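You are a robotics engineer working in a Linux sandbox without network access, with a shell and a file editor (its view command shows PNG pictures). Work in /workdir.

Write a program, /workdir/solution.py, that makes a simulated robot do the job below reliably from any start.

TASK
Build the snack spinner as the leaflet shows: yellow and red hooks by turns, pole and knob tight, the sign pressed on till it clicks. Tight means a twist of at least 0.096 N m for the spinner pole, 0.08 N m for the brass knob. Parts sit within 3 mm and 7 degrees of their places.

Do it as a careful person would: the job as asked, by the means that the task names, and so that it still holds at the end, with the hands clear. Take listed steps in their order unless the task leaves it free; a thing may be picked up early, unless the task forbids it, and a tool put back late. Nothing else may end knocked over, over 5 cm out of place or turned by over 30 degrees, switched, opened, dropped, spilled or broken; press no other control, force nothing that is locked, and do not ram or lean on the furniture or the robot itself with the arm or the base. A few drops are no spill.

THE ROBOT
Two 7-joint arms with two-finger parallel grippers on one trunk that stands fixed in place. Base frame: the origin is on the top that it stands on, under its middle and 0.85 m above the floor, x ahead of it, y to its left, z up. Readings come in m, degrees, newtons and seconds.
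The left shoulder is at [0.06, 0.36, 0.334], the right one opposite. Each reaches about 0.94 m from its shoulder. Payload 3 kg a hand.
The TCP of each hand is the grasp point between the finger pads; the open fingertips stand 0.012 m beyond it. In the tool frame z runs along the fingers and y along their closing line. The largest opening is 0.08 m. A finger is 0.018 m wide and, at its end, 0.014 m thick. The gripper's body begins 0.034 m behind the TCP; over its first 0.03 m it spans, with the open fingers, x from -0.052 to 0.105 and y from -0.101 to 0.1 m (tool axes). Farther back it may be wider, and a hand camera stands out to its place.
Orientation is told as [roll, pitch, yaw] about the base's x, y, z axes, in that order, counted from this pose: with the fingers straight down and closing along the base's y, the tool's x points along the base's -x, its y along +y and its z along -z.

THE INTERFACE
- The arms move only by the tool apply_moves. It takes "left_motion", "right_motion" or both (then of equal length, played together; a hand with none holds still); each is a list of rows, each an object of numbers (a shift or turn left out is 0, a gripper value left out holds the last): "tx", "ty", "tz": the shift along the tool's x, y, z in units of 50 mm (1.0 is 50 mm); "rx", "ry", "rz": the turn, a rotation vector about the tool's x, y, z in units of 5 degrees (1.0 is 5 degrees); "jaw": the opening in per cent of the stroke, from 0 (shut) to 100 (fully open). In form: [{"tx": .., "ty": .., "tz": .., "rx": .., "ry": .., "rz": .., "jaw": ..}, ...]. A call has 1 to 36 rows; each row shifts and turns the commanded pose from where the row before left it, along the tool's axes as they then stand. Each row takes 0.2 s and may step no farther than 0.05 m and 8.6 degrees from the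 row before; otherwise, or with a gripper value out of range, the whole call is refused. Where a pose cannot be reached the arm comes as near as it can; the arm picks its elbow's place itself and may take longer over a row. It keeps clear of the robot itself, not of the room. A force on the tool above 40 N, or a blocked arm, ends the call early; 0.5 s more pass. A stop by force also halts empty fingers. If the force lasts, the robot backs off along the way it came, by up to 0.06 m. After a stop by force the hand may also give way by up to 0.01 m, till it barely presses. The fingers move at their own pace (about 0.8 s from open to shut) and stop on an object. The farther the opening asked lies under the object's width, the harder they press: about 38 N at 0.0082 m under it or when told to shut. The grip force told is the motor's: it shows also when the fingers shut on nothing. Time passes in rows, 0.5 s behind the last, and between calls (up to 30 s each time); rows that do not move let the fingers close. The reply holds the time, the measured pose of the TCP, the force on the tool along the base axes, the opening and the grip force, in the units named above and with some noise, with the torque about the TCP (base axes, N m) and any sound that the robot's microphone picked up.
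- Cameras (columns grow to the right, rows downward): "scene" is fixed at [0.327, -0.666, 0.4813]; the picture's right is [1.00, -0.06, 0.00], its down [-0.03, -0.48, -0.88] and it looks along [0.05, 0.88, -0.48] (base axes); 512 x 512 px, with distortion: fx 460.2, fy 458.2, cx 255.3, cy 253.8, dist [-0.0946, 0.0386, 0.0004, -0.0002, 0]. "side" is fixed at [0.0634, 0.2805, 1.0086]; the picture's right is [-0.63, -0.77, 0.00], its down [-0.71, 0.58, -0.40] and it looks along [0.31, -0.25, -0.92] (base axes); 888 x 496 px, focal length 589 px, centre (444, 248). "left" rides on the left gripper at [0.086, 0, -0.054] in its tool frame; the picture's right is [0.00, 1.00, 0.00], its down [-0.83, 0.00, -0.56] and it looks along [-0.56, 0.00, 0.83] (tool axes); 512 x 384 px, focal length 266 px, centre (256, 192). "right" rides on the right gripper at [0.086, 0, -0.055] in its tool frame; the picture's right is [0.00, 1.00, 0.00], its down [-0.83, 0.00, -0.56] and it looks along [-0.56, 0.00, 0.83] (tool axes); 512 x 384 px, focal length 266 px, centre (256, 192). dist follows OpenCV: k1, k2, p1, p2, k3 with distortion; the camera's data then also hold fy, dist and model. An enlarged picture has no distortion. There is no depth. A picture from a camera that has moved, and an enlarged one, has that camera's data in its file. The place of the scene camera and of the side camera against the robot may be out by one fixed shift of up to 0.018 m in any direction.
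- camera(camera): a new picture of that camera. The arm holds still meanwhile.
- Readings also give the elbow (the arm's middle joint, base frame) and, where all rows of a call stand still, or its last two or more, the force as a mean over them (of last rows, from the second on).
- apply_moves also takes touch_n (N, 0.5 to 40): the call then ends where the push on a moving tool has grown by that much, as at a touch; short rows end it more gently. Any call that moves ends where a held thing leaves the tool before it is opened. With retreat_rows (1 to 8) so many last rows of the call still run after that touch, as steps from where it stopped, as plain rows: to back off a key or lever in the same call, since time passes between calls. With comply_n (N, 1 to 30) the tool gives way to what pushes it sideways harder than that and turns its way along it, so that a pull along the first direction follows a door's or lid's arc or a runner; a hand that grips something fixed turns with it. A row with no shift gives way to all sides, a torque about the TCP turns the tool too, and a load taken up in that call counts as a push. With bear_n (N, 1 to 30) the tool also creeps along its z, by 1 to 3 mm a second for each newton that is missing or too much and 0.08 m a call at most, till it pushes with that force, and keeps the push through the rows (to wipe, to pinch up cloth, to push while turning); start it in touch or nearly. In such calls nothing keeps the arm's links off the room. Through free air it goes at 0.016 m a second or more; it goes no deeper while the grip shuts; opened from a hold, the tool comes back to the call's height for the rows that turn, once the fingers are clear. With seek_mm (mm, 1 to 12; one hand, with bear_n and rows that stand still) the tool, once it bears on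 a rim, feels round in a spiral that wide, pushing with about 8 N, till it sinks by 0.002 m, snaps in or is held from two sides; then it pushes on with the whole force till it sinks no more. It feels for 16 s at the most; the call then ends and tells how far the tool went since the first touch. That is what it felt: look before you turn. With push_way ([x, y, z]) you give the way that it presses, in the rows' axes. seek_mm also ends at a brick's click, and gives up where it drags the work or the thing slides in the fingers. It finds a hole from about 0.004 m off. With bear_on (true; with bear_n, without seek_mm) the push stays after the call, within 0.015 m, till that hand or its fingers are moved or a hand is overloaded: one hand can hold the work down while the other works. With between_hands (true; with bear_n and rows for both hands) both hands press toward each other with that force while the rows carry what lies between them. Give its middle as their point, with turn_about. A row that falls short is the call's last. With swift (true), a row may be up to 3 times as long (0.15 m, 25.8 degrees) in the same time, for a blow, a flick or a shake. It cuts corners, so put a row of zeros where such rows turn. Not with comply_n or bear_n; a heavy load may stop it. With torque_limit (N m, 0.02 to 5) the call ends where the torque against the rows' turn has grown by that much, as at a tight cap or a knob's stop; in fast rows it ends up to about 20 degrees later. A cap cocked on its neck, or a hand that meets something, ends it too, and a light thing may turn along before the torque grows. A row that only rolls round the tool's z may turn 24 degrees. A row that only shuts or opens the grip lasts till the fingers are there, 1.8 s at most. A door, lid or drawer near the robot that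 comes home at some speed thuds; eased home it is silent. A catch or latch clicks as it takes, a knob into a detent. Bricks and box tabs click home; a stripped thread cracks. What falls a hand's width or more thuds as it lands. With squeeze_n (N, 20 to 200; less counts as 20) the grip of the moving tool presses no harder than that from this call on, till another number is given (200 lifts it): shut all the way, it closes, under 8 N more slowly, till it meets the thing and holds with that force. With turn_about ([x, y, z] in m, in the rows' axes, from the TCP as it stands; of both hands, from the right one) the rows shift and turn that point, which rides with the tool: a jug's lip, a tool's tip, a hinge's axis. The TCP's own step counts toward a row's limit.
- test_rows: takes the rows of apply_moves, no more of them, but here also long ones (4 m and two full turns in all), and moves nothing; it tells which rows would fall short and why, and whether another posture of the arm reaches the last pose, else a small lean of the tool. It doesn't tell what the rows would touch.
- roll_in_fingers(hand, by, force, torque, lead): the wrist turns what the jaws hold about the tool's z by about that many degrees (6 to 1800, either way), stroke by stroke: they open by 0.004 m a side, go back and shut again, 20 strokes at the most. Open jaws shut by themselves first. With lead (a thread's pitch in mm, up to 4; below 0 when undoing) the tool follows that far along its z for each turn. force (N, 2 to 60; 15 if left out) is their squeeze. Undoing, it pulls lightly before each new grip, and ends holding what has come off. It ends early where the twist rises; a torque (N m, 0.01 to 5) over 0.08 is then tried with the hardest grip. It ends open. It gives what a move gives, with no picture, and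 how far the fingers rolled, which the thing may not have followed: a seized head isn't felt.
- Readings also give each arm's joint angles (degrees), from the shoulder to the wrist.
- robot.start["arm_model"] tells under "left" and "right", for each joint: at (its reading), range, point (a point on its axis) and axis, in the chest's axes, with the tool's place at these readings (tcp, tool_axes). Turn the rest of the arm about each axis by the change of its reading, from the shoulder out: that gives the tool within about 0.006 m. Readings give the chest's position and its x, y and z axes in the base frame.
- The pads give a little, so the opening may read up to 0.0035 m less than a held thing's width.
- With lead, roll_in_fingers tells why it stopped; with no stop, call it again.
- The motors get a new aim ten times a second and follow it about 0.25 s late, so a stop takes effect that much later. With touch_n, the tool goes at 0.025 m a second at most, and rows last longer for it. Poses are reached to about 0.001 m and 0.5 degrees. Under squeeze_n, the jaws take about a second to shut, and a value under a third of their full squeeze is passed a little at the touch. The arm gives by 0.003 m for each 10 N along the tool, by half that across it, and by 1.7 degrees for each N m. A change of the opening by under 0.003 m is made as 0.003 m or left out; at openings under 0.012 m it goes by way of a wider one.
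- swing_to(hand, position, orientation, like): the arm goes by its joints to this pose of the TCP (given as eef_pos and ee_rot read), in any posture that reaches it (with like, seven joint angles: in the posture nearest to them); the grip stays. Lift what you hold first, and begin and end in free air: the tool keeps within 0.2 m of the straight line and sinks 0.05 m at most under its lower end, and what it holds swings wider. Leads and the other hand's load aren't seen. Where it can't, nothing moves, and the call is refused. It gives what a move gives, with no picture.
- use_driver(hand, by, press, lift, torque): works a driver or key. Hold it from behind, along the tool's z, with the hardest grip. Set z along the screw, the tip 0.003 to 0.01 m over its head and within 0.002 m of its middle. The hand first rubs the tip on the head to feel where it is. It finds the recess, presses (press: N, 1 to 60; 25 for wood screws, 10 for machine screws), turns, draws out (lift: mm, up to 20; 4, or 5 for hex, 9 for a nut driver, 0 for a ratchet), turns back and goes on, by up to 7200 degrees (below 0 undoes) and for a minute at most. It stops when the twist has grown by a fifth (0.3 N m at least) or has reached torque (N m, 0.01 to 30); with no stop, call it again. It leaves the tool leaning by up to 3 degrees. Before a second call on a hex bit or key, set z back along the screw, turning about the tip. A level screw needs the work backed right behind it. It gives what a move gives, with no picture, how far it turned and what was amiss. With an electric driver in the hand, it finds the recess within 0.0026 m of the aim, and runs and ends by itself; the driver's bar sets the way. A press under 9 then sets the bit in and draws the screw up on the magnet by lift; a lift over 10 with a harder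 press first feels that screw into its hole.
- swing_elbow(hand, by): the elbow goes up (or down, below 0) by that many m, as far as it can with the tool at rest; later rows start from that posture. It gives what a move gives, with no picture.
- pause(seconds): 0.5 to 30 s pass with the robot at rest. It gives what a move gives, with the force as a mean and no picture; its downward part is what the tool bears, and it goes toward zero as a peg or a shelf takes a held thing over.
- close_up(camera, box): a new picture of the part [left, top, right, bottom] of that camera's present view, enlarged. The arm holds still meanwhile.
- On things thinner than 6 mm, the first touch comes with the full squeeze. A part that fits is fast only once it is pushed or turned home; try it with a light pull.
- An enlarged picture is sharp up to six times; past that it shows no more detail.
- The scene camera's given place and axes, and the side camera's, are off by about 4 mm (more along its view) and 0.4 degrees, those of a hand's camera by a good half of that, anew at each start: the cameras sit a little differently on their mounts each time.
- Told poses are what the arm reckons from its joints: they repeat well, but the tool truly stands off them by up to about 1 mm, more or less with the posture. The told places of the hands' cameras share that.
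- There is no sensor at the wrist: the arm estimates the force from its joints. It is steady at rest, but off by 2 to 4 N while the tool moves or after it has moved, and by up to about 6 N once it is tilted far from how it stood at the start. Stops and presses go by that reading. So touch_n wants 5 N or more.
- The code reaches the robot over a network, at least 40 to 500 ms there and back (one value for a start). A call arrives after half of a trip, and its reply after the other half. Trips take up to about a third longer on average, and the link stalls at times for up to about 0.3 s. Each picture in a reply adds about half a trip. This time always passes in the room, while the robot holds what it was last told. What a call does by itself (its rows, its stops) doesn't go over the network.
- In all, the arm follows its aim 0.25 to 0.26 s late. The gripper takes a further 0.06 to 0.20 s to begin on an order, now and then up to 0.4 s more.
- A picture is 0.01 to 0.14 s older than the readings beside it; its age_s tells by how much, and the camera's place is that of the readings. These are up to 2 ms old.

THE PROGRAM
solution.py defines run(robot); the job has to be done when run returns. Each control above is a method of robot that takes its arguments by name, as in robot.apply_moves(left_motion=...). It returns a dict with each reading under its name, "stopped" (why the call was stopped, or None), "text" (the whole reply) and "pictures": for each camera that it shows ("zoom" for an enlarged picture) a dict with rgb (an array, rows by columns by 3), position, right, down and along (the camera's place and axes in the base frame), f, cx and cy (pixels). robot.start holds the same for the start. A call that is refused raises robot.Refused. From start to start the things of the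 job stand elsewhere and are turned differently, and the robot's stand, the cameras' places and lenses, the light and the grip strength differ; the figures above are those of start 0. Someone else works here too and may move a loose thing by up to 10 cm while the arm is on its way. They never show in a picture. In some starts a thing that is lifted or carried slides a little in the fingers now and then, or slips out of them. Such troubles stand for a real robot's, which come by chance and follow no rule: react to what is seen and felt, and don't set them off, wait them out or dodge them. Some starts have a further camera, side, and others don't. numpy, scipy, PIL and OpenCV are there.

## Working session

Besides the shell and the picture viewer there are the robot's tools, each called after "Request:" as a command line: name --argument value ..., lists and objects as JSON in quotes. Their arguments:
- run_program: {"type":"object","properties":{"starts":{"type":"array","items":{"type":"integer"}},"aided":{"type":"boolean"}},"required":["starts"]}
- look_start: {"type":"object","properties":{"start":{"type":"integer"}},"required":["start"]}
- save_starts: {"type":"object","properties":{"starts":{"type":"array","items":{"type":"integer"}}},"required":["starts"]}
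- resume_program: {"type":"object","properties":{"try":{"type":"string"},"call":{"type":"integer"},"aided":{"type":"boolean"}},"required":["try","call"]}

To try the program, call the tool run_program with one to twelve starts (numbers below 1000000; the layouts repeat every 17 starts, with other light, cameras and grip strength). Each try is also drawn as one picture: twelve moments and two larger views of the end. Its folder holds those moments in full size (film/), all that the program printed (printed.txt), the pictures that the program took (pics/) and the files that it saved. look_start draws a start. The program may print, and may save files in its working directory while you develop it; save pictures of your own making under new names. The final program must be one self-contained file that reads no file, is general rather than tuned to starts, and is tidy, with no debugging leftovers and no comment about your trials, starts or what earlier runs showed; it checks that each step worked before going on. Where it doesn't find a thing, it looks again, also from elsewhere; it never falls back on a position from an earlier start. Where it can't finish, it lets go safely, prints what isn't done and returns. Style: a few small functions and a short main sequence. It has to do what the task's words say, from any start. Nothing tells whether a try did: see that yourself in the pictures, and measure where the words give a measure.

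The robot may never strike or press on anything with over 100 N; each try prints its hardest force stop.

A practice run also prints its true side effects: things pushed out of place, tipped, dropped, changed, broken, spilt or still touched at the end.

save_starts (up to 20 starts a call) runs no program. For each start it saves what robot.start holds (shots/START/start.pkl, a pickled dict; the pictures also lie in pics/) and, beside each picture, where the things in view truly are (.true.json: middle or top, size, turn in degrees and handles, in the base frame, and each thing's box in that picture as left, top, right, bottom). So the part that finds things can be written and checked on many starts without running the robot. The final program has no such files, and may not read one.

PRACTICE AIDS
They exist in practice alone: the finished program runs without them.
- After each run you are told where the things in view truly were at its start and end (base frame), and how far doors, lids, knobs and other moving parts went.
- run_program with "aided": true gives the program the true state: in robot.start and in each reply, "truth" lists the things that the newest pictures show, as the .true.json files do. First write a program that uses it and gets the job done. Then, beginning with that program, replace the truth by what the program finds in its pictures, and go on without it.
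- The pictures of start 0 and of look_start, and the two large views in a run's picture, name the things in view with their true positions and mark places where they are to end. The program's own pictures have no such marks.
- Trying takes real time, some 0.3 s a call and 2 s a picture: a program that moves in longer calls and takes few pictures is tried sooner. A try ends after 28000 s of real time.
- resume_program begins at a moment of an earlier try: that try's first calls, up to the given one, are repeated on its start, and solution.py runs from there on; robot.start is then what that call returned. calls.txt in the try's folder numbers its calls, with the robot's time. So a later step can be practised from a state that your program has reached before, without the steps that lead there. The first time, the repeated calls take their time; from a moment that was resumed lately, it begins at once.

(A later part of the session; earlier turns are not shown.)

Request:
run_program --starts '[200,201,202,203,204,205,206,207,208,209,210,211]'

```text
start 200: the program ran to its end; ended at 1266 s after 904 calls; force stops 0; side effects: none; picture: runs/074_start200/film.png
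truly, at the start (base frame, m): spinner foot middle [0.354, 0.152, 0.018], turned 176.0 degrees; bearing ring middle [0.484, -0.209, 0.004], turned 55.0 degrees; spinner hub middle [0.377, -0.067, 0.021], turned 171.0 degrees; yellow hook middle [0.245, 0.354, 0.023], turned -90.0 degrees; yellow hook middle [0.285, 0.354, 0.023], turned -90.0 degrees; red hook middle [0.325, 0.354, 0.023], turned -90.0 degrees; red hook middle [0.365, 0.354, 0.023], turned -90.0 degrees; yellow hook middle [0.405, 0.354, 0.023], turned -90.0 degrees; red hook middle [0.445, 0.354, 0.023], turned -90.0 degrees; spinner pole middle [0.375, -0.185, 0.106], turned -90.0 degrees; brass knob middle [0.155, -0.126, 0.013], turned -2.0 degrees; snack sign middle [0.435, -0.14, 0.042], turned -90.0 degrees; spinner leaflet middle [0.626, 0.029, 0.133], turned -91.0 degrees; hook board middle [0.345, 0.35, 0.011], turned -90.0 degrees; right curtain middle [0.175, 0.723, 0.359], slid to 0.6446 (shut 0.0, open 0.806); bean packet middle [0.18, 0.59, 0.06], turned -90.0 degrees
truly, at the end (base frame, m): spinner foot middle [0.354, 0.152, 0.018], turned 176.0 degrees; spinner hub middle [0.354, 0.153, 0.191], turned -144.0 degrees; yellow hook middle [0.297, 0.111, 0.202], turned -144.0 degrees; yellow hook middle [0.499, 0.037, 0.004], turned -96.0 degrees; red hook middle [0.355, 0.363, 0.023], turned -94.0 degrees; red hook middle [0.394, 0.36, 0.023], turned -94.0 degrees; yellow hook middle [0.434, 0.357, 0.023], turned -94.0 degrees; red hook middle [0.481, 0.354, 0.023], turned -87.0 degrees; spinner pole middle [0.354, 0.152, 0.118], turned -90.0 degrees; brass knob middle [0.354, 0.152, 0.224], turned 48.0 degrees; snack sign middle [0.435, -0.14, 0.042], turned -90.0 degrees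; crown cap middle [0.392, -0.351, 0.273], turned -76.0 degrees; crown cap middle [0.421, -0.485, 0.273], turned -98.0 degrees; crown cap middle [0.49, -0.343, 0.273], turned -52.0 degrees; crown cap middle [0.513, -0.463, 0.273], turned -112.0 degrees
truly, parts that move: right curtain slides from 0 (shut) to 806 (open) mm: 644.6 at the start, 644.6 to 644.6 on the way, 644.6 at the end; ring pull turns from 0 (shut) to 85 (open) degrees: -0 at the start, -0 to -0 on the way, -0 at the end
Stopped: the yellow hook could not be fitted. Not done: yellow hook, yellow hook, red hook, red hook, red hook, sign.

start 201: the program ran to its end; ended at 1894 s after 1194 calls; force stops 0; side effects: none; picture: runs/074_start201/film.png
truly, at the start (base frame, m): spinner foot middle [0.301, 0.099, 0.018], turned 58.0 degrees; bearing ring middle [0.217, -0.137, 0.014], turned -66.0 degrees; spinner hub middle [0.365, -0.168, 0.021], turned 15.0 degrees; yellow hook middle [0.245, 0.354, 0.023], turned -90.0 degrees; yellow hook middle [0.285, 0.354, 0.023], turned -90.0 degrees; red hook middle [0.325, 0.354, 0.023], turned -90.0 degrees; red hook middle [0.365, 0.354, 0.023], turned -90.0 degrees; yellow hook middle [0.405, 0.354, 0.023], turned -90.0 degrees; red hook middle [0.445, 0.354, 0.023], turned -90.0 degrees; spinner pole middle [0.365, -0.229, 0.106], turned -86.0 degrees; brass knob middle [0.213, -0.2, 0.023], turned -131.0 degrees; snack sign middle [0.422, -0.18, 0.042], turned -86.0 degrees; spinner leaflet middle [0.593, 0.127, 0.133], turned -92.0 degrees; crown cap middle [0.392, -0.351, 0.273], turned -76.0 degrees; hook board middle [0.345, 0.35, 0.011], turned -90.0 degrees; right curtain middle [0.175, 0.723, 0.359], slid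 to 0.6446 (shut 0.0, open 0.806)
truly, at the end (base frame, m): spinner foot middle [0.301, 0.099, 0.018], turned 57.0 degrees; bearing ring middle [0.301, 0.099, 0.176], turned -19.0 degrees; spinner hub middle [0.301, 0.099, 0.191], turned -38.0 degrees; yellow hook middle [0.292, 0.029, 0.202], turned -98.0 degrees; yellow hook middle [0.366, 0.126, 0.202], turned 22.0 degrees; red hook middle [0.357, 0.056, 0.202], turned -38.0 degrees; red hook middle [0.236, 0.072, 0.202], turned -158.0 degrees; yellow hook middle [0.246, 0.142, 0.202], turned 142.0 degrees; red hook middle [0.311, 0.168, 0.202], turned 82.0 degrees; spinner pole middle [0.301, 0.099, 0.118], turned 77.0 degrees; brass knob middle [0.301, 0.099, 0.224], turned -24.0 degrees; snack sign middle [-0.034, -0.114, 0.006], turned 46.0 degrees; crown cap middle [0.392, -0.351, 0.273], turned -76.0 degrees; crown cap middle [0.49, -0.343, 0.273], turned -52.0 degrees; crown cap middle [0.513, -0.463, 0.273], turned -112.0 degrees
truly, parts that move: right curtain slides from 0 (shut) to 806 (open) mm: 644.6 at the start, 644.6 to 644.6 on the way, 644.6 at the end; ring pull turns from 0 (shut) to 85 (open) degrees: -0 at the start, -0 to -0 on the way, -0 at the end; ring pull turns from 0 (shut) to 85 (open) degrees: -0 at the start, -0 to -0 on the way, -0 at the end; ring pull turns from 0 (shut) to 85 (open) degrees: -0 at the start, -0 to -0 on the way, -0 at the end
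Stopped: the sign could not be fitted. Not done: sign.

start 202: the program ran to its end; ended at 978 s after 724 calls; force stops 0; side effects: none; picture: runs/074_start202/film.png
truly, at the start (base frame, m): spinner foot middle [0.301, 0.13, 0.018], turned -178.0 degrees; bearing ring middle [0.464, -0.165, 0.01], turned -122.0 degrees; spinner hub middle [0.357, -0.055, 0.017], turned -41.0 degrees; yellow hook middle [0.258, 0.363, 0.023], turned -92.0 degrees; yellow hook middle [0.298, 0.361, 0.023], turned -92.0 degrees; red hook middle [0.338, 0.36, 0.023], turned -92.0 degrees; red hook middle [0.378, 0.359, 0.023], turned -92.0 degrees; yellow hook middle [0.418, 0.357, 0.023], turned -92.0 degrees; red hook middle [0.458, 0.356, 0.023], turned -92.0 degrees; spinner pole middle [0.361, -0.192, 0.106], turned -93.0 degrees; brass knob middle [0.163, -0.01, 0.013], turned -44.0 degrees; snack sign middle [0.424, -0.15, 0.042], turned -93.0 degrees; spinner leaflet middle [0.627, 0.13, 0.133], turned -86.0 degrees; hook board middle [0.358, 0.355, 0.011], turned -92.0 degrees; right curtain middle [0.175, 0.723, 0.359], slid to 0.6446 (shut 0.0, open 0.806); pole board middle [0.334, -0.145, 0.011], turned -93.0 degrees
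truly, at the end (base frame, m): spinner foot middle [0.301, 0.13, 0.018], turned -178.0 degrees; bearing ring middle [0.301, 0.13, 0.176], turned 19.0 degrees; spinner hub middle [0.301, 0.13, 0.191], turned 13.0 degrees; yellow hook middle [0.332, 0.305, 0.03], turned -115.0 degrees; yellow hook middle [0.329, 0.372, 0.023], turned -96.0 degrees; red hook middle [0.37, 0.368, 0.023], turned -96.0 degrees; red hook middle [0.409, 0.364, 0.023], turned -96.0 degrees; yellow hook middle [0.448, 0.36, 0.023], turned -96.0 degrees; red hook middle [0.495, 0.355, 0.023], turned -88.0 degrees; spinner pole middle [0.301, 0.13, 0.118], turned 86.0 degrees; brass knob middle [0.301, 0.13, 0.224], turned 44.0 degrees; snack sign middle [0.424, -0.15, 0.042], turned -93.0 degrees; crown cap middle [0.392, -0.351, 0.273], turned -76.0 degrees; crown cap middle [0.421, -0.485, 0.273], turned -98.0 degrees; crown cap middle [0.49, -0.343, 0.273], turned -52.0 degrees; crown cap middle [0.513, -0.463, 0.273], turned -112.0 degrees
truly, parts that move: right curtain slides from 0 (shut) to 806 (open) mm: 644.6 at the start, 644.6 to 644.6 on the way, 644.6 at the end; ring pull turns from 0 (shut) to 85 (open) degrees: -0 at the start, -0 to -0 on the way, -0 at the end
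Stopped: the yellow hook could not be fitted. Not done: yellow hook, yellow hook, yellow hook, red hook, red hook, red hook, sign.

start 203: the program ran to its end; ended at 2647 s after 1630 calls; force stops 0; side effects: none; picture: runs/074_start203/film.png
truly, at the start (base frame, m): spinner foot middle [0.254, 0.105, 0.018], turned 8.0 degrees; bearing ring middle [0.223, -0.149, 0.014], turned 147.0 degrees; spinner hub middle [0.307, -0.098, 0.021], turned 14.0 degrees; yellow hook middle [0.245, 0.356, 0.023], turned -93.0 degrees; yellow hook middle [0.285, 0.354, 0.023], turned -93.0 degrees; red hook middle [0.325, 0.351, 0.023], turned -93.0 degrees; red hook middle [0.365, 0.349, 0.023], turned -93.0 degrees; yellow hook middle [0.405, 0.347, 0.023], turned -93.0 degrees; red hook middle [0.445, 0.344, 0.023], turned -93.0 degrees; spinner pole middle [0.362, -0.205, 0.106], turned -89.0 degrees; brass knob middle [0.287, -0.203, 0.023], turned -110.0 degrees; snack sign middle [0.421, -0.16, 0.042], turned -89.0 degrees; spinner leaflet middle [0.613, 0.071, 0.133], turned -83.0 degrees; hook board middle [0.345, 0.346, 0.011], turned -93.0 degrees; bean packet middle [0.18, 0.59, 0.06], turned -90.0 degrees; right curtain middle [0.175, 0.723, 0.359], slid to 0.6446 (shut 0.0, open 0.806)
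truly, at the end (base frame, m): spinner foot middle [0.254, 0.106, 0.018], turned 7.0 degrees; bearing ring middle [0.255, 0.107, 0.176], turned -10.0 degrees; spinner hub middle [0.255, 0.106, 0.191], turned -118.0 degrees; yellow hook middle [0.287, 0.168, 0.202], turned 62.0 degrees; yellow hook middle [0.185, 0.103, 0.202], turned -178.0 degrees; red hook middle [0.325, 0.109, 0.202], turned 2.0 degrees; red hook middle [0.217, 0.166, 0.202], turned 122.0 degrees; yellow hook middle [0.292, 0.047, 0.202], turned -58.0 degrees; red hook middle [0.223, 0.044, 0.202], turned -117.0 degrees; spinner pole middle [0.254, 0.106, 0.118], turned 92.0 degrees; brass knob middle [0.254, 0.106, 0.224], turned 127.0 degrees; snack sign middle [0.156, 0.069, 0.012], turned -103.0 degrees; crown cap middle [0.392, -0.351, 0.273], turned -76.0 degrees; crown cap middle [0.421, -0.485, 0.273], turned -98.0 degrees; crown cap middle [0.49, -0.343, 0.273], turned -52.0 degrees; crown cap middle [0.513, -0.463, 0.273], turned -112.0 degrees
truly, parts that move: right curtain slides from 0 (shut) to 806 (open) mm: 644.6 at the start, 644.6 to 644.6 on the way, 644.6 at the end; ring pull turns from 0 (shut) to 85 (open) degrees: -0 at the start, -0 to -0 on the way, -0 at the end
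Stopped: the sign could not be fitted. Not done: sign.

start 204: the program ran to its end; ended at 588 s after 378 calls; force stops 0; side effects: none; picture: runs/074_start204/film.png
truly, at the start (base frame, m): spinner foot middle [0.313, 0.119, 0.018], turned -63.0 degrees; bearing ring middle [0.206, -0.225, 0.004], turned 179.0 degrees; spinner hub middle [0.375, -0.047, 0.019], turned -83.0 degrees; yellow hook middle [0.245, 0.354, 0.023], turned -90.0 degrees; yellow hook middle [0.285, 0.354, 0.023], turned -90.0 degrees; red hook middle [0.325, 0.354, 0.023], turned -90.0 degrees; red hook middle [0.365, 0.354, 0.023], turned -90.0 degrees; yellow hook middle [0.405, 0.354, 0.023], turned -90.0 degrees; red hook middle [0.445, 0.354, 0.023], turned -90.0 degrees; spinner pole middle [0.392, -0.176, 0.106], turned -88.0 degrees; brass knob middle [0.23, 0.065, 0.013], turned 87.0 degrees; snack sign middle [0.45, -0.128, 0.042], turned -88.0 degrees; spinner leaflet middle [0.613, 0.038, 0.133], turned -94.0 degrees; hook board middle [0.345, 0.35, 0.011], turned -90.0 degrees; bean packet middle [0.18, 0.59, 0.06], turned -90.0 degrees; right curtain middle [0.176, 0.723, 0.359], slid to 0.6446 (shut 0.0, open 0.806)
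truly, at the end (base frame, m): spinner foot middle [0.313, 0.119, 0.018], turned -63.0 degrees; spinner hub middle [0.375, -0.047, 0.019], turned -83.0 degrees; yellow hook middle [0.245, 0.354, 0.023], turned -90.0 degrees; yellow hook middle [0.285, 0.354, 0.023], turned -90.0 degrees; red hook middle [0.325, 0.354, 0.023], turned -90.0 degrees; red hook middle [0.365, 0.354, 0.023], turned -90.0 degrees; yellow hook middle [0.405, 0.354, 0.023], turned -90.0 degrees; red hook middle [0.445, 0.354, 0.023], turned -90.0 degrees; spinner pole middle [0.313, 0.119, 0.118], turned -42.0 degrees; brass knob middle [0.23, 0.065, 0.013], turned 87.0 degrees; snack sign middle [0.45, -0.128, 0.042], turned -88.0 degrees; crown cap middle [0.392, -0.351, 0.273], turned -76.0 degrees; crown cap middle [0.421, -0.485, 0.273], turned -98.0 degrees; crown cap middle [0.49, -0.343, 0.273], turned -52.0 degrees; crown cap middle [0.513, -0.463, 0.273], turned -112.0 degrees
truly, parts that move: right curtain slides from 0 (shut) to 806 (open) mm: 644.6 at the start, 644.6 to 644.6 on the way, 644.6 at the end; ring pull turns from 0 (shut) to 85 (open) degrees: -0 at the start, -0 to -0 on the way, -0 at the end
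Stopped: the bearing ring could not be fitted. Not done: bearing ring, hub, brass knob, yellow hook, yellow hook, yellow hook, red hook, red hook, red hook, sign.

start 205: the program ran to its end; ended at 3502 s after 1877 calls; force stops 0; side effects: none; picture: runs/074_start205/film.png
truly, at the start (base frame, m): spinner foot middle [0.318, 0.19, 0.018], turned -133.0 degrees; bearing ring middle [0.436, -0.129, 0.004], turned 89.0 degrees; spinner hub middle [0.354, -0.007, 0.021], turned -93.0 degrees; yellow hook middle [0.242, 0.452, 0.023], turned -89.0 degrees; yellow hook middle [0.282, 0.452, 0.023], turned -89.0 degrees; red hook middle [0.322, 0.453, 0.023], turned -89.0 degrees; red hook middle [0.362, 0.453, 0.023], turned -89.0 degrees; yellow hook middle [0.402, 0.454, 0.023], turned -89.0 degrees; red hook middle [0.442, 0.454, 0.023], turned -89.0 degrees; spinner pole middle [0.381, -0.078, 0.106], turned -93.0 degrees; brass knob middle [0.292, -0.096, 0.023], turned -43.0 degrees; snack sign middle [0.443, -0.036, 0.042], turned -93.0 degrees; spinner leaflet middle [0.638, 0.128, 0.133], turned -90.0 degrees; pole board middle [0.353, -0.032, 0.011], turned -93.0 degrees; crown cap middle [0.49, -0.243, 0.273], turned -52.0 degrees; right curtain middle [0.176, 0.823, 0.359], slid to 0.6446 (shut 0.0, open 0.806)
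truly, at the end (base frame, m): spinner foot middle [0.318, 0.19, 0.018], turned -133.0 degrees; bearing ring middle [0.317, 0.19, 0.176], turned -34.0 degrees; spinner hub middle [0.317, 0.189, 0.191], turned -147.0 degrees; yellow hook middle [0.258, 0.151, 0.202], turned -147.0 degrees; yellow hook middle [0.314, 0.259, 0.202], turned 93.0 degrees; red hook middle [0.321, 0.119, 0.202], turned -87.0 degrees; red hook middle [0.261, 0.08, 0.009], turned -130.0 degrees; yellow hook middle [0.38, 0.158, 0.202], turned -27.0 degrees; red hook middle [0.376, 0.227, 0.202], turned 33.0 degrees; spinner pole middle [0.318, 0.19, 0.118], turned -90.0 degrees; brass knob middle [0.318, 0.19, 0.224], turned 9.0 degrees; snack sign middle [0.318, 0.19, 0.266], turned 33.0 degrees; crown cap middle [0.421, -0.385, 0.273], turned -98.0 degrees; crown cap middle [0.392, -0.251, 0.273], turned -76.0 degrees; crown cap middle [0.513, -0.363, 0.273], turned -112.0 degrees; crown cap middle [0.49, -0.243, 0.273], turned -52.0 degrees
truly, parts that move: right curtain slides from 0 (shut) to 806 (open) mm: 644.6 at the start, 644.6 to 644.6 on the way, 644.6 at the end; ring pull turns from 0 (shut) to 85 (open) degrees: -0 at the start, -0 to -0 on the way, -0 at the end; ring pull turns from 0 (shut) to 85 (open) degrees: -0 at the start, -0 to -0 on the way, -0 at the end; ring pull turns from 0 (shut) to 85 (open) degrees: -0 at the start, -0 to -0 on the way, -0 at the end
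The spinner is built.

start 206: the program ran to its end; ended at 913 s after 700 calls; force stops 0; side effects: none; picture: runs/074_start206/film.png
truly, at the start (base frame, m): spinner foot middle [0.274, 0.155, 0.018], turned 177.0 degrees; bearing ring middle [0.293, -0.091, 0.009], turned 74.0 degrees; spinner hub middle [0.393, -0.091, 0.019], turned 65.0 degrees; yellow hook middle [0.245, 0.354, 0.023], turned -90.0 degrees; yellow hook middle [0.285, 0.354, 0.023], turned -90.0 degrees; red hook middle [0.325, 0.354, 0.023], turned -90.0 degrees; red hook middle [0.365, 0.354, 0.023], turned -90.0 degrees; yellow hook middle [0.405, 0.354, 0.023], turned -90.0 degrees; red hook middle [0.445, 0.354, 0.023], turned -90.0 degrees; spinner pole middle [0.401, -0.218, 0.106], turned -87.0 degrees; brass knob middle [0.307, -0.162, 0.023], turned 85.0 degrees; snack sign middle [0.459, -0.17, 0.042], turned -87.0 degrees; spinner leaflet middle [0.613, 0.165, 0.133], turned -88.0 degrees; right curtain middle [0.175, 0.723, 0.359], slid to 0.6446 (shut 0.0, open 0.806); hook board middle [0.345, 0.35, 0.011], turned -90.0 degrees; bean packet middle [0.18, 0.59, 0.06], turned -90.0 degrees
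truly, at the end (base frame, m): spinner foot middle [0.275, 0.155, 0.018], turned 177.0 degrees; spinner hub middle [0.274, 0.155, 0.191], turned 57.0 degrees; yellow hook middle [0.518, 0.147, 0.014], turned -87.0 degrees; yellow hook middle [0.316, 0.363, 0.023], turned -96.0 degrees; red hook middle [0.355, 0.359, 0.023], turned -96.0 degrees; red hook middle [0.402, 0.355, 0.023], turned -88.0 degrees; yellow hook middle [0.435, 0.351, 0.023], turned -96.0 degrees; red hook middle [0.475, 0.347, 0.023], turned -96.0 degrees; spinner pole middle [0.275, 0.155, 0.118], turned 123.0 degrees; brass knob middle [0.275, 0.155, 0.224], turned -21.0 degrees; snack sign middle [0.459, -0.17, 0.042], turned -87.0 degrees; crown cap middle [0.392, -0.351, 0.273], turned -76.0 degrees; crown cap middle [0.421, -0.485, 0.273], turned -98.0 degrees; crown cap middle [0.49, -0.343, 0.273], turned -52.0 degrees; crown cap middle [0.513, -0.463, 0.273], turned -112.0 degrees
truly, parts that move: right curtain slides from 0 (shut) to 806 (open) mm: 644.6 at the start, 644.6 to 644.6 on the way, 644.6 at the end; ring pull turns from 0 (shut) to 85 (open) degrees: -0 at the start, -0 to -0 on the way, -0 at the end
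Stopped: the yellow hook could not be fitted. Not done: yellow hook, yellow hook, yellow hook, red hook, red hook, red hook, sign.

start 207: the program ran to its end; ended at 646 s after 504 calls; force stops 0; side effects: none; picture: runs/074_start207/film.png
truly, at the start (base frame, m): spinner foot middle [0.274, 0.104, 0.018], turned -131.0 degrees; bearing ring middle [0.259, -0.153, 0.014], turned 135.0 degrees; spinner hub middle [0.356, -0.095, 0.021], turned -87.0 degrees; yellow hook middle [0.245, 0.354, 0.023], turned -90.0 degrees; yellow hook middle [0.285, 0.354, 0.023], turned -90.0 degrees; red hook middle [0.325, 0.354, 0.023], turned -90.0 degrees; red hook middle [0.365, 0.354, 0.023], turned -90.0 degrees; yellow hook middle [0.405, 0.354, 0.023], turned -90.0 degrees; red hook middle [0.445, 0.354, 0.023], turned -90.0 degrees; spinner pole middle [0.389, -0.163, 0.106], turned -87.0 degrees; brass knob middle [0.325, -0.174, 0.023], turned 39.0 degrees; snack sign middle [0.447, -0.116, 0.042], turned -87.0 degrees; spinner leaflet middle [0.62, 0.066, 0.133], turned -88.0 degrees; hook board middle [0.345, 0.35, 0.011], turned -90.0 degrees; right curtain middle [0.176, 0.723, 0.359], slid to 0.6446 (shut 0.0, open 0.806); bean packet middle [0.18, 0.59, 0.06], turned -90.0 degrees
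truly, at the end (base frame, m): spinner foot middle [0.274, 0.103, 0.018], turned -131.0 degrees; bearing ring middle [0.274, 0.103, 0.176], turned -179.0 degrees; spinner hub middle [0.274, 0.103, 0.191], turned -44.0 degrees; yellow hook middle [0.245, 0.354, 0.023], turned -90.0 degrees; yellow hook middle [0.285, 0.354, 0.023], turned -90.0 degrees; red hook middle [0.325, 0.354, 0.023], turned -90.0 degrees; red hook middle [0.365, 0.354, 0.023], turned -90.0 degrees; yellow hook middle [0.405, 0.354, 0.023], turned -90.0 degrees; red hook middle [0.445, 0.354, 0.023], turned -90.0 degrees; spinner pole middle [0.274, 0.103, 0.118], turned 33.0 degrees; brass knob middle [-0.064, 0.183, 0.021], turned 162.0 degrees; snack sign middle [0.447, -0.116, 0.042], turned -87.0 degrees; crown cap middle [0.392, -0.351, 0.273], turned -76.0 degrees; crown cap middle [0.421, -0.485, 0.273], turned -98.0 degrees; crown cap middle [0.49, -0.343, 0.273], turned -52.0 degrees; crown cap middle [0.513, -0.463, 0.273], turned -112.0 degrees
truly, parts that move: right curtain slides from 0 (shut) to 806 (open) mm: 644.6 at the start, 644.6 to 644.6 on the way, 644.6 at the end; ring pull turns from 0 (shut) to 85 (open) degrees: -0 at the start, -0 to -0 on the way, -0 at the end
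Stopped: the brass knob could not be fitted. Not done: brass knob, yellow hook, yellow hook, yellow hook, red hook, red hook, red hook, sign.

start 208: the program ran to its end; ended at 1625 s after 1160 calls; force stops 0; side effects: none; picture: runs/074_start208/film.png
truly, at the start (base frame, m): spinner foot middle [0.362, 0.116, 0.018], turned -107.0 degrees; bearing ring middle [0.221, -0.169, 0.014], turned -156.0 degrees; spinner hub middle [0.203, -0.088, 0.017], turned 90.0 degrees; yellow hook middle [0.256, 0.337, 0.023], turned -78.0 degrees; yellow hook middle [0.295, 0.345, 0.023], turned -78.0 degrees; red hook middle [0.334, 0.354, 0.023], turned -78.0 degrees; red hook middle [0.373, 0.362, 0.023], turned -78.0 degrees; yellow hook middle [0.413, 0.371, 0.023], turned -78.0 degrees; red hook middle [0.452, 0.379, 0.023], turned -78.0 degrees; spinner pole middle [0.375, -0.185, 0.106], turned -90.0 degrees; brass knob middle [0.289, -0.17, 0.023], turned 116.0 degrees; snack sign middle [0.435, -0.14, 0.042], turned -90.0 degrees; spinner leaflet middle [0.626, 0.098, 0.133], turned -90.0 degrees; hook board middle [0.355, 0.354, 0.011], turned -78.0 degrees; crown cap middle [0.49, -0.343, 0.273], turned -52.0 degrees; right curtain middle [0.176, 0.723, 0.359], slid to 0.6446 (shut 0.0, open 0.806)
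truly, at the end (base frame, m): spinner foot middle [0.362, 0.116, 0.018], turned -107.0 degrees; spinner hub middle [0.362, 0.116, 0.191], turned 84.0 degrees; yellow hook middle [0.354, 0.046, 0.202], turned -96.0 degrees; yellow hook middle [0.426, 0.145, 0.202], turned 24.0 degrees; red hook middle [0.298, 0.088, 0.202], turned -156.0 degrees; red hook middle [0.419, 0.075, 0.202], turned -36.0 degrees; yellow hook middle [0.305, 0.158, 0.202], turned 144.0 degrees; red hook middle [0.388, 0.266, 0.02], turned 68.0 degrees; spinner pole middle [0.362, 0.116, 0.118], turned -45.0 degrees; brass knob middle [0.362, 0.116, 0.224], turned 117.0 degrees; snack sign middle [0.435, -0.14, 0.042], turned -90.0 degrees; crown cap middle [0.392, -0.351, 0.273], turned -76.0 degrees; crown cap middle [0.421, -0.485, 0.273], turned -98.0 degrees; crown cap middle [0.49, -0.343, 0.273], turned -52.0 degrees; crown cap middle [0.513, -0.463, 0.273], turned -112.0 degrees
truly, parts that move: right curtain slides from 0 (shut) to 806 (open) mm: 644.6 at the start, 644.6 to 644.6 on the way, 644.6 at the end; ring pull turns from 0 (shut) to 85 (open) degrees: -0 at the start, -0 to -0 on the way, -0 at the end
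Stopped: the red hook could not be fitted. Not done: red hook, sign.

start 209: the program ran to its end; ended at 1563 s after 980 calls; force stops 0; side effects: none; picture: runs/074_start209/film.png
truly, at the start (base frame, m): spinner foot middle [0.273, 0.144, 0.018], turned 2.0 degrees; bearing ring middle [0.222, -0.131, 0.014], turned -147.0 degrees; spinner hub middle [0.326, -0.095, 0.019], turned 64.0 degrees; yellow hook middle [0.25, 0.356, 0.023], turned -90.0 degrees; yellow hook middle [0.29, 0.356, 0.023], turned -90.0 degrees; red hook middle [0.33, 0.356, 0.023], turned -90.0 degrees; red hook middle [0.37, 0.356, 0.023], turned -90.0 degrees; yellow hook middle [0.41, 0.356, 0.023], turned -90.0 degrees; red hook middle [0.45, 0.356, 0.023], turned -90.0 degrees; spinner pole middle [0.372, -0.218, 0.106], turned -85.0 degrees; brass knob middle [0.092, -0.206, 0.013], turned -12.0 degrees; snack sign middle [0.428, -0.168, 0.042], turned -85.0 degrees; hook board middle [0.35, 0.352, 0.011], turned -90.0 degrees; spinner leaflet middle [0.628, 0.091, 0.133], turned -90.0 degrees; bean packet middle [0.18, 0.59, 0.06], turned -90.0 degrees; right curtain middle [0.175, 0.723, 0.359], slid to 0.6446 (shut 0.0, open 0.806)
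truly, at the end (base frame, m): spinner foot middle [0.273, 0.144, 0.018], turned 2.0 degrees; spinner hub middle [0.273, 0.145, 0.191], turned -173.0 degrees; yellow hook middle [0.516, 0.077, 0.014], turned -106.0 degrees; yellow hook middle [0.322, 0.368, 0.023], turned -94.0 degrees; red hook middle [0.362, 0.365, 0.023], turned -94.0 degrees; red hook middle [0.401, 0.362, 0.023], turned -94.0 degrees; yellow hook middle [0.441, 0.359, 0.023], turned -94.0 degrees; red hook middle [0.489, 0.356, 0.023], turned -87.0 degrees; spinner pole middle [0.273, 0.144, 0.118], turned 109.0 degrees; brass knob middle [0.273, 0.144, 0.224], turned 50.0 degrees; snack sign middle [0.428, -0.168, 0.042], turned -85.0 degrees; crown cap middle [0.392, -0.351, 0.273], turned -76.0 degrees; crown cap middle [0.421, -0.485, 0.273], turned -98.0 degrees; crown cap middle [0.49, -0.343, 0.273], turned -52.0 degrees; crown cap middle [0.513, -0.463, 0.273], turned -112.0 degrees
truly, parts that move: right curtain slides from 0 (shut) to 806 (open) mm: 644.6 at the start, 644.6 to 644.6 on the way, 644.6 at the end; ring pull turns from 0 (shut) to 85 (open) degrees: -0 at the start, -0 to -0 on the way, -0 at the end
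Stopped: the yellow hook could not be fitted. Not done: yellow hook, yellow hook, yellow hook, red hook, red hook, red hook, sign.

start 210: the program ran to its end; ended at 1876 s after 1158 calls; force stops 0; side effects: none; picture: runs/074_start210/film.png
truly, at the start (base frame, m): spinner foot middle [0.325, 0.11, 0.018], turned -14.0 degrees; bearing ring middle [0.233, -0.132, 0.014], turned -75.0 degrees; spinner hub middle [0.321, -0.07, 0.02], turned 97.0 degrees; yellow hook middle [0.25, 0.372, 0.023], turned -98.0 degrees; yellow hook middle [0.289, 0.367, 0.023], turned -98.0 degrees; red hook middle [0.329, 0.361, 0.023], turned -98.0 degrees; red hook middle [0.369, 0.356, 0.023], turned -98.0 degrees; yellow hook middle [0.408, 0.35, 0.023], turned -98.0 degrees; red hook middle [0.448, 0.345, 0.023], turned -98.0 degrees; spinner pole middle [0.382, -0.195, 0.106], turned -89.0 degrees; brass knob middle [0.248, -0.218, 0.023], turned -101.0 degrees; snack sign middle [0.441, -0.148, 0.042], turned -89.0 degrees; spinner leaflet middle [0.634, 0.108, 0.133], turned -92.0 degrees; right curtain middle [0.175, 0.723, 0.359], slid to 0.6446 (shut 0.0, open 0.806); hook board middle [0.348, 0.354, 0.011], turned -98.0 degrees; bean packet middle [0.18, 0.59, 0.06], turned -90.0 degrees
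truly, at the end (base frame, m): spinner foot middle [0.326, 0.109, 0.018], turned -14.0 degrees; bearing ring middle [0.326, 0.11, 0.176], turned 105.0 degrees; spinner hub middle [0.326, 0.11, 0.191], turned -161.0 degrees; yellow hook middle [0.379, 0.064, 0.202], turned -41.0 degrees; yellow hook middle [0.476, 0.233, 0.004], turned -125.0 degrees; red hook middle [0.36, 0.369, 0.023], turned -103.0 degrees; red hook middle [0.399, 0.36, 0.023], turned -103.0 degrees; yellow hook middle [0.445, 0.35, 0.023], turned -95.0 degrees; red hook middle [0.482, 0.339, 0.025], turned -81.0 degrees; spinner pole middle [0.326, 0.109, 0.118], turned -94.0 degrees; brass knob middle [0.326, 0.109, 0.224], turned 25.0 degrees; snack sign middle [0.441, -0.149, 0.042], turned -89.0 degrees; crown cap middle [0.392, -0.351, 0.273], turned -76.0 degrees; crown cap middle [0.421, -0.485, 0.273], turned -98.0 degrees; crown cap middle [0.49, -0.343, 0.273], turned -52.0 degrees; crown cap middle [0.513, -0.463, 0.273], turned -112.0 degrees
truly, parts that move: right curtain slides from 0 (shut) to 806 (open) mm: 644.6 at the start, 644.6 to 644.6 on the way, 644.6 at the end; ring pull turns from 0 (shut) to 85 (open) degrees: -0 at the start, -0 to -0 on the way, -0 at the end
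Stopped: the yellow hook could not be fitted. Not done: yellow hook, yellow hook, red hook, red hook, red hook, sign.

start 211: the program ran to its end; ended at 1351 s after 847 calls; force stops 0; side effects: none; picture: runs/074_start211/film.png
truly, at the start (base frame, m): spinner foot middle [0.258, 0.218, 0.018], turned -128.0 degrees; bearing ring middle [0.42, 0.04, 0.004], turned -160.0 degrees; spinner hub middle [0.325, -0.119, 0.021], turned -16.0 degrees; yellow hook middle [0.263, 0.446, 0.023], turned -82.0 degrees; yellow hook middle [0.303, 0.451, 0.023], turned -82.0 degrees; red hook middle [0.342, 0.457, 0.023], turned -82.0 degrees; red hook middle [0.382, 0.462, 0.023], turned -82.0 degrees; yellow hook middle [0.422, 0.467, 0.023], turned -82.0 degrees; red hook middle [0.461, 0.472, 0.023], turned -82.0 degrees; spinner pole middle [0.387, -0.125, 0.106], turned -92.0 degrees; brass knob middle [0.259, -0.014, 0.023], turned 169.0 degrees; snack sign middle [0.449, -0.083, 0.042], turned -92.0 degrees; spinner leaflet middle [0.634, 0.208, 0.133], turned -88.0 degrees; crown cap middle [0.49, -0.243, 0.273], turned -52.0 degrees; hook board middle [0.363, 0.455, 0.011], turned -82.0 degrees; beer bottle middle [0.49, -0.243, 0.137], turned -52.0 degrees
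truly, at the end (base frame, m): spinner foot middle [0.259, 0.217, 0.018], turned -129.0 degrees; bearing ring middle [0.259, 0.218, 0.176], turned -133.0 degrees; spinner hub middle [0.258, 0.217, 0.191], turned -86.0 degrees; yellow hook middle [0.522, 0.336, 0.004], turned -71.0 degrees; yellow hook middle [0.263, 0.147, 0.202], turned -86.0 degrees; red hook middle [0.342, 0.456, 0.023], turned -82.0 degrees; red hook middle [0.382, 0.462, 0.023], turned -82.0 degrees; yellow hook middle [0.317, 0.256, 0.202], turned 34.0 degrees; red hook middle [0.461, 0.472, 0.023], turned -82.0 degrees; spinner pole middle [0.259, 0.217, 0.118], turned -135.0 degrees; brass knob middle [0.259, 0.217, 0.224], turned -30.0 degrees; snack sign middle [0.449, -0.083, 0.042], turned -92.0 degrees; crown cap middle [0.421, -0.385, 0.273], turned -98.0 degrees; crown cap middle [0.392, -0.251, 0.273], turned -76.0 degrees; crown cap middle [0.513, -0.363, 0.273], turned -112.0 degrees; crown cap middle [0.49, -0.243, 0.273], turned -52.0 degrees
truly, parts that move: ring pull turns from 0 (shut) to 85 (open) degrees: -0 at the start, -0 to -0 on the way, -0 at the end
Stopped: the yellow hook could not be fitted. Not done: yellow hook, red hook, red hook, red hook, sign.
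```

```bash
cd /workdir; python3 drops.py 074 | cut -c1-230; grep -h RESPIN runs/074_*/log.txt | head -70; grep -c hopdev runs/074_*/log.txt | tr '\n' ' '
```

```text
--- runs/074_start200
  5 yellow hook : DROP[516 102 289 ] at[502 85 5 ] NOHAND*7 =FAIL
--- runs/074_start201
  2 hub : DROP[288 51 256 ]
  9 red hook : DROP[304 120 302 ] at[343 223 4 ] handed
  10 sign : DROP[254 79 287 ] NOTFOUND*2 =FAIL
--- runs/074_start202
  2 hub : DROP[312 151 256 ]
  4 yellow hook : DROP[395 367 113 ] at[353 351 25 ] NOHAND*7 =FAIL
--- runs/074_start203
  0 spinner pole : DROP[251 82 78 ] at[236 67 35 ] handed
  3 brass knob : DROP[305 106 255 ]
  5 yellow hook : DROP[523 384 115 ]
  6 yellow hook : at[528 379 21 ] missed at[528 380 21 ] notwhere missed at[543 385 4 ] handed
  7 red hook : DROP[404 161 308 ] at[496 80 4 ] set NOHAND at[430 -15 5 ] set NOHAND at[416 -16 4 ] set handed
  10 sign : DROP[203 104 286 ] at[201 58 23 ] NOHAND at[201 58 27 ] NOHAND at[201 58 28 ] NOHAND*5 =FAIL
--- runs/074_start204
  1 bearing ring : notwhere NOHAND*7 =FAIL
--- runs/074_start205
  8 red hook : DROP[396 438 103 ] notwhere missed*2 sticks
  10 sign : DROP[315 238 287 ] at[433 333 31 ] inway at[436 340 30 ] notwhere at[434 333 27 ] missed at[434 332 27 ] notwhere missed at[465 341 9 ] NOHAND at[463 337 19 ] set handed
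--- runs/074_start206
  4 yellow hook : DROP[531 228 219 ] at[522 196 4 ] NOHAND*7 =FAIL
--- runs/074_start207
  3 brass knob : DROP[249 110 257 ] NOTFOUND*2 =FAIL
--- runs/074_start208
  3 brass knob : DROP[346 86 260 ]
  4 yellow hook : DROP[339 133 303 ] at[361 157 26 ] inway at[362 154 24 ] set handed
  9 red hook : DROP[369 187 301 ] at[369 224 27 ] NOHAND*7 =FAIL
--- runs/074_start209
  0 spinner pole : le: the spinner pole does not get tight.
  4 yellow hook : DROP[519 149 160 ] at[535 121 4 ] NOHAND*7 =FAIL
--- runs/074_start210
  0 spinner pole : DROP[339 -59 74 ] at[440 -68 15 ] set handed
  2 hub : DROP[578 -30 204 ]
  4 yellow hook : DROP[352 119 303 ] at[463 84 5 ] set inway at[413 -11 4 ] set notwhere at[169 -76 5 ] handed
  5 yellow hook : DROP[512 319 255 ] NOHAND*7 =FAIL
--- runs/074_start211
  4 yellow hook : DROP[491 375 114 ]
  6 yellow hook : at[509 389 4 ] NOHAND*8 =FAIL
RESPIN 1 True [0.84 0.63 0.03] -0.06
RESPIN 1 True [-0.2   0.21  0.  ] 0.01
RESPIN 1 True [-0.05  0.05 -0.05] 0.01
RESPIN 1 True [0.03 0.08 0.03] -0.01
RESPIN 1 True [ 0.12 -0.24  0.03] -0.04
RESPIN 1 True [-0.27  0.24 -0.03] 0.06
RESPIN 1 True [ 0.12 -0.06  0.07] 0.0
RESPIN 0 False [ 2.38  0.2  -0.34] 0.0
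RESPIN 5 True [ 0.67  0.29 -0.27] 0.1
RESPIN 6 True [ 2.07 -1.25 -0.05] -60.23
RESPIN 6 True [-0.13  0.4  -0.02] -0.01
RESPIN 0 False [-0.52 -1.41 -0.04] -0.0
RESPIN 0 True [-0.51 -0.86 -0.04] -0.04
RESPIN 0 True [-0.04 -0.17  0.04] 0.06
RESPIN 0 True [0.18 0.16 0.  ] 0.11
RESPIN 0 True [ 0.3  -0.02 -0.02] -59.93
RESPIN 0 True [-0.24 -0.13  0.01] 59.84
RESPIN 0 True [ 0.   -0.18 -0.01] -0.05
RESPIN 0 True [ 0.09 -0.21 -0.02] 0.13
RESPIN 0 False [ 0.28  0.22 -0.04] -0.0
RESPIN 0 True [-2.96  2.24  0.66] -120.16
RESPIN 1 True [-1.96 -1.3  -0.09] -0.26
RESPIN 2 True [-2.79 -1.14  0.7 ] 0.03
RESPIN 2 True [0.55 0.42 0.05] 0.03
RESPIN 2 True [-0.52 -0.32  0.01] 0.0
RESPIN 3 True [-2.02 -1.97 -0.02] 120.02
RESPIN 3 True [-0.16  0.34  0.  ] 0.05
RESPIN 3 True [-0.08 -0.41  0.05] -0.0
RESPIN 6 True [-1.49  1.17  0.48] -60.54
RESPIN 6 True [0.98 3.28 0.07] -0.18
RESPIN 6 True [-0.15 -0.24  0.02] -60.15
RESPIN 6 True [0.08 0.17 0.01] 60.27
RESPIN 6 True [-0.05  0.29 -0.01] -60.23
RESPIN 6 True [ 0.2   0.02 -0.01] 0.01
RESPIN 6 True [ 0.03  0.02 -0.01] 60.23
RESPIN 0 False [ 0.01  1.62 -0.8 ] 0.0
RESPIN 0 False [ 0.48 -0.01 -0.05] 0.0
RESPIN 0 False [-0.14 -0.32  0.01] 0.0
RESPIN 0 False [ 0.05 -0.04  0.03] -0.0
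RESPIN 0 False [-0.21  0.33 -0.  ] 0.0
RESPIN 0 False [-0.21 -0.08  0.04] -0.0
RESPIN 0 False [ 0.62 -0.15 -0.05] 0.0
RESPIN 4 True [-0.19 -1.18  0.01] 0.12
RESPIN 4 True [-0.6  -0.3   0.02] -0.24
RESPIN 4 True [-0.16  0.4  -0.03] -0.09
RESPIN 4 True [ 0.15 -0.54  0.05] -50.09
RESPIN 4 True [ 0.33 -0.09  0.01] -6.34
RESPIN 6 True [ 0.69  0.05 -0.09] 120.49
RESPIN 6 True [-0.07 -0.01 -0.03] 0.02
RESPIN 6 True [-0.04 -0.05 -0.02] 0.04
RESPIN 6 True [ 0.02 -0.05  0.03] -60.12
RESPIN 6 True [-0.1  -0.15  0.  ] 0.0
RESPIN 6 True [0.07 0.33 0.05] 60.08
RESPIN 6 True [-0.23  0.1  -0.02] -60.07
RESPIN 0 True [ 1.49 -1.32 -0.11] -0.03
RESPIN 0 True [-0.37  1.24 -0.01] 0.12
RESPIN 0 True [ 0.35 -1.43  0.01] -0.38
RESPIN 0 True [0.34 0.33 0.01] -0.02
RESPIN 0 True [-0.61 -0.34  0.02] 0.24
RESPIN 0 True [ 0.26  0.11 -0.01] -0.24
RESPIN 0 True [-0.33 -0.31  0.02] 0.2
RESPIN 0 True [ 2.43  0.74 -0.79] -58.85
RESPIN 0 True [ 0.11 -0.38  0.05] 60.12
RESPIN 0 True [-2.54  0.17 -0.35] 59.78
RESPIN 0 True [-0.32  0.87 -0.1 ] -60.04
RESPIN 0 True [ 0.06 -0.16 -0.02] -59.93
RESPIN 5 True [-1.3  -1.31 -0.44] -0.1
RESPIN 5 True [0.12 0.06 0.03] -0.05
RESPIN 5 True [ 0.09 -0.29 -0.04] 0.01
RESPIN 5 True [-0.33  0.12  0.02] 0.09
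runs/074_start200/log.txt:9 runs/074_start201/log.txt:14 runs/074_start202/log.txt:3 runs/074_start203/log.txt:14 runs/074_start204/log.txt:1 runs/074_start205/log.txt:23 runs/074_start206/log.txt:5 runs/074_start207/log.txt:1 runs/074_start208/log.txt:11 runs/074_start209/log.txt:8 runs/074_start210/log.txt:10 runs/074_start211/log.txt:4 
```

```bash
cd /workdir && grep -h wall runs/074_start205/log.txt | tail -2; ls -l --time-style=full-iso runs/074_start20[35]/film.png | cut -c30-; echo; sed -n '/checkpoint 1 /,$p' runs/074_start204/log.txt | cut -c1-150 | head -24; grep "seen bearing" runs/074_start204/log.txt; echo; sed -n '/checkpoint 0 /,/checkpoint 1 /p' runs/074_start209/log.txt | cut -c1-260 | grep -v "held\|seen"
```

```text
wall 2550
wall 2727
131 1970-01-01 00:00:00.000000000 +0000 runs/074_start203/film.png
255 1970-01-01 00:00:00.000000000 +0000 runs/074_start205/film.png

== checkpoint 1 bearing ring t 412.6
grip bearing ring left [ 58.  32.  16. 124.  -1.  11. -32.] t 427.3
  locate bearing ring [0.06 0.07] [ 206.97 -223.66   -0.33] [-0.61 -1.05 -0.33] [ 2.1  1.1 -0. ] k30
!! Trouble at the bearing ring: the bearing ring is not where it was.
  seen spinner foot 0.55 [313. 120.  18.] k31
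  locate spinner [0.68] [312.97 119.7    0.08] [-0.02  0.17  0.03] [0. 0. 0.] k32
RESPIN 0 False [ 0.01  1.62 -0.8 ] 0.0
  seen hub 1.11 [375. -47.  19.] k33
  seen sign 0.69 [ 451. -128.   38.] k34
  seen brass knob 0.61 [231.  63.  20.] k35
  seen bearing ring 0.59 [ 245. -302.    7.] k36
  seen yellow hook 0.5 [285. 354.  22.] k37
  seen yellow hook 0.61 [405. 353.  22.] k38
  seen yellow hook 0.53 [246. 354.  23.] k39
  seen red hook 0.62 [445. 353.  22.] k40
  seen red hook 0.49 [365. 354.  23.] k41
  seen red hook 0.5 [326. 354.  21.] k42
!! Trouble at the bearing ring: no hand can take the bearing ring.
  seen spinner foot 0.55 [313. 119.  18.] k43
  locate spinner [0.67] [313.45 119.69   0.03] [0.48 0.2  0.01] [0. 0. 0.] k44
RESPIN 0 False [ 0.48 -0.01 -0.05] 0.0
!! Trouble at the bearing ring: no hand can take the bearing ring.
  seen spinner foot 0.54 [313. 120.  18.] k45
  locate spinner [0.69] [313.31 119.37   0.04] [ 0.54 -0.36  0.01] [0. 0. 0.] k46
  seen bearing ring 0.68 [ 206. -224.    7.] k6
  seen bearing ring 0.59 [ 245. -302.    7.] k36

== checkpoint 0 spinner pole t 61.1
grip spinner pole right [ 15. -27.  10. 164.   7.  44.  94.] t 102.8
  locate spinner pole [0.52 0.51] [ 372.17 -217.21    9.94] [ 0.13  1.12 -0.06] [-0.1 -0.  -0. ] k14
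  locate spinner pole [0.54 0.49] [ 372.12 -217.19    9.94] [-0.05 -0.01 -0.07] [0.1 0.  0. ] k15
  locate spinner [0.75] [272.85 143.96   0.45] [-0.54 -0.1   0.36] [ 0. -0. -0.] k19
  locate spinner [0.77] [272.92 143.85   1.16] [ 0.08 -0.11  0.71] [ 0. -0. -0.] k23
  down -1.8 right t=157 [272.9 144.1 191. ] F [-0.2 -2.9  1.9] w 9.8 g 32.4 | None
  twists [0.06 0.14 0.22 0.03 0.1  0.13 0.15 0.13 0.14 0.15 0.14 0.12 0.17 0.07 0.05 0.04 0.06 0.07 0.18 0.06 0.17 0.09 0.11 0.14 0.09 0.03 0.16 0.08 0.13 0.14]
!! Trouble at the spinner pole: the spinner pole does not get tight.
  locate spinner [0.75] [272.46 143.74   0.06] [-0.89 -0.38 -0.01] [-0.  0. -0.] k28
RESPIN 0 False [-0.46 -0.11 -1.1 ] -0.0
grip spinner pole right [  22.   10.   46.  125.   -9.   49. -121.] t 634.4
  locate spinner pole [0.61] [273.19 144.56  22.03] [-0.91 -0.61 -0.03] [-0.  0.  0.] k29
  locate spinner pole [0.56] [273.01 144.51  21.74] [ 0.18  0.   -0.3 ] [-0.   0.1  0. ] k30
  locate spinner [0.84] [272.62 144.6    0.03] [ 0.16  0.86 -0.03] [-0. -0. -0.] k32
  locate spinner pole [0.62] [272.58 144.63  20.51] [-0.04  0.03 -1.52] [ 0.1 -0.2  0. ] k34
  twists [0.28 0.15 0.14 0.16]
wall 767
== checkpoint 1 bearing ring t 695.1
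```

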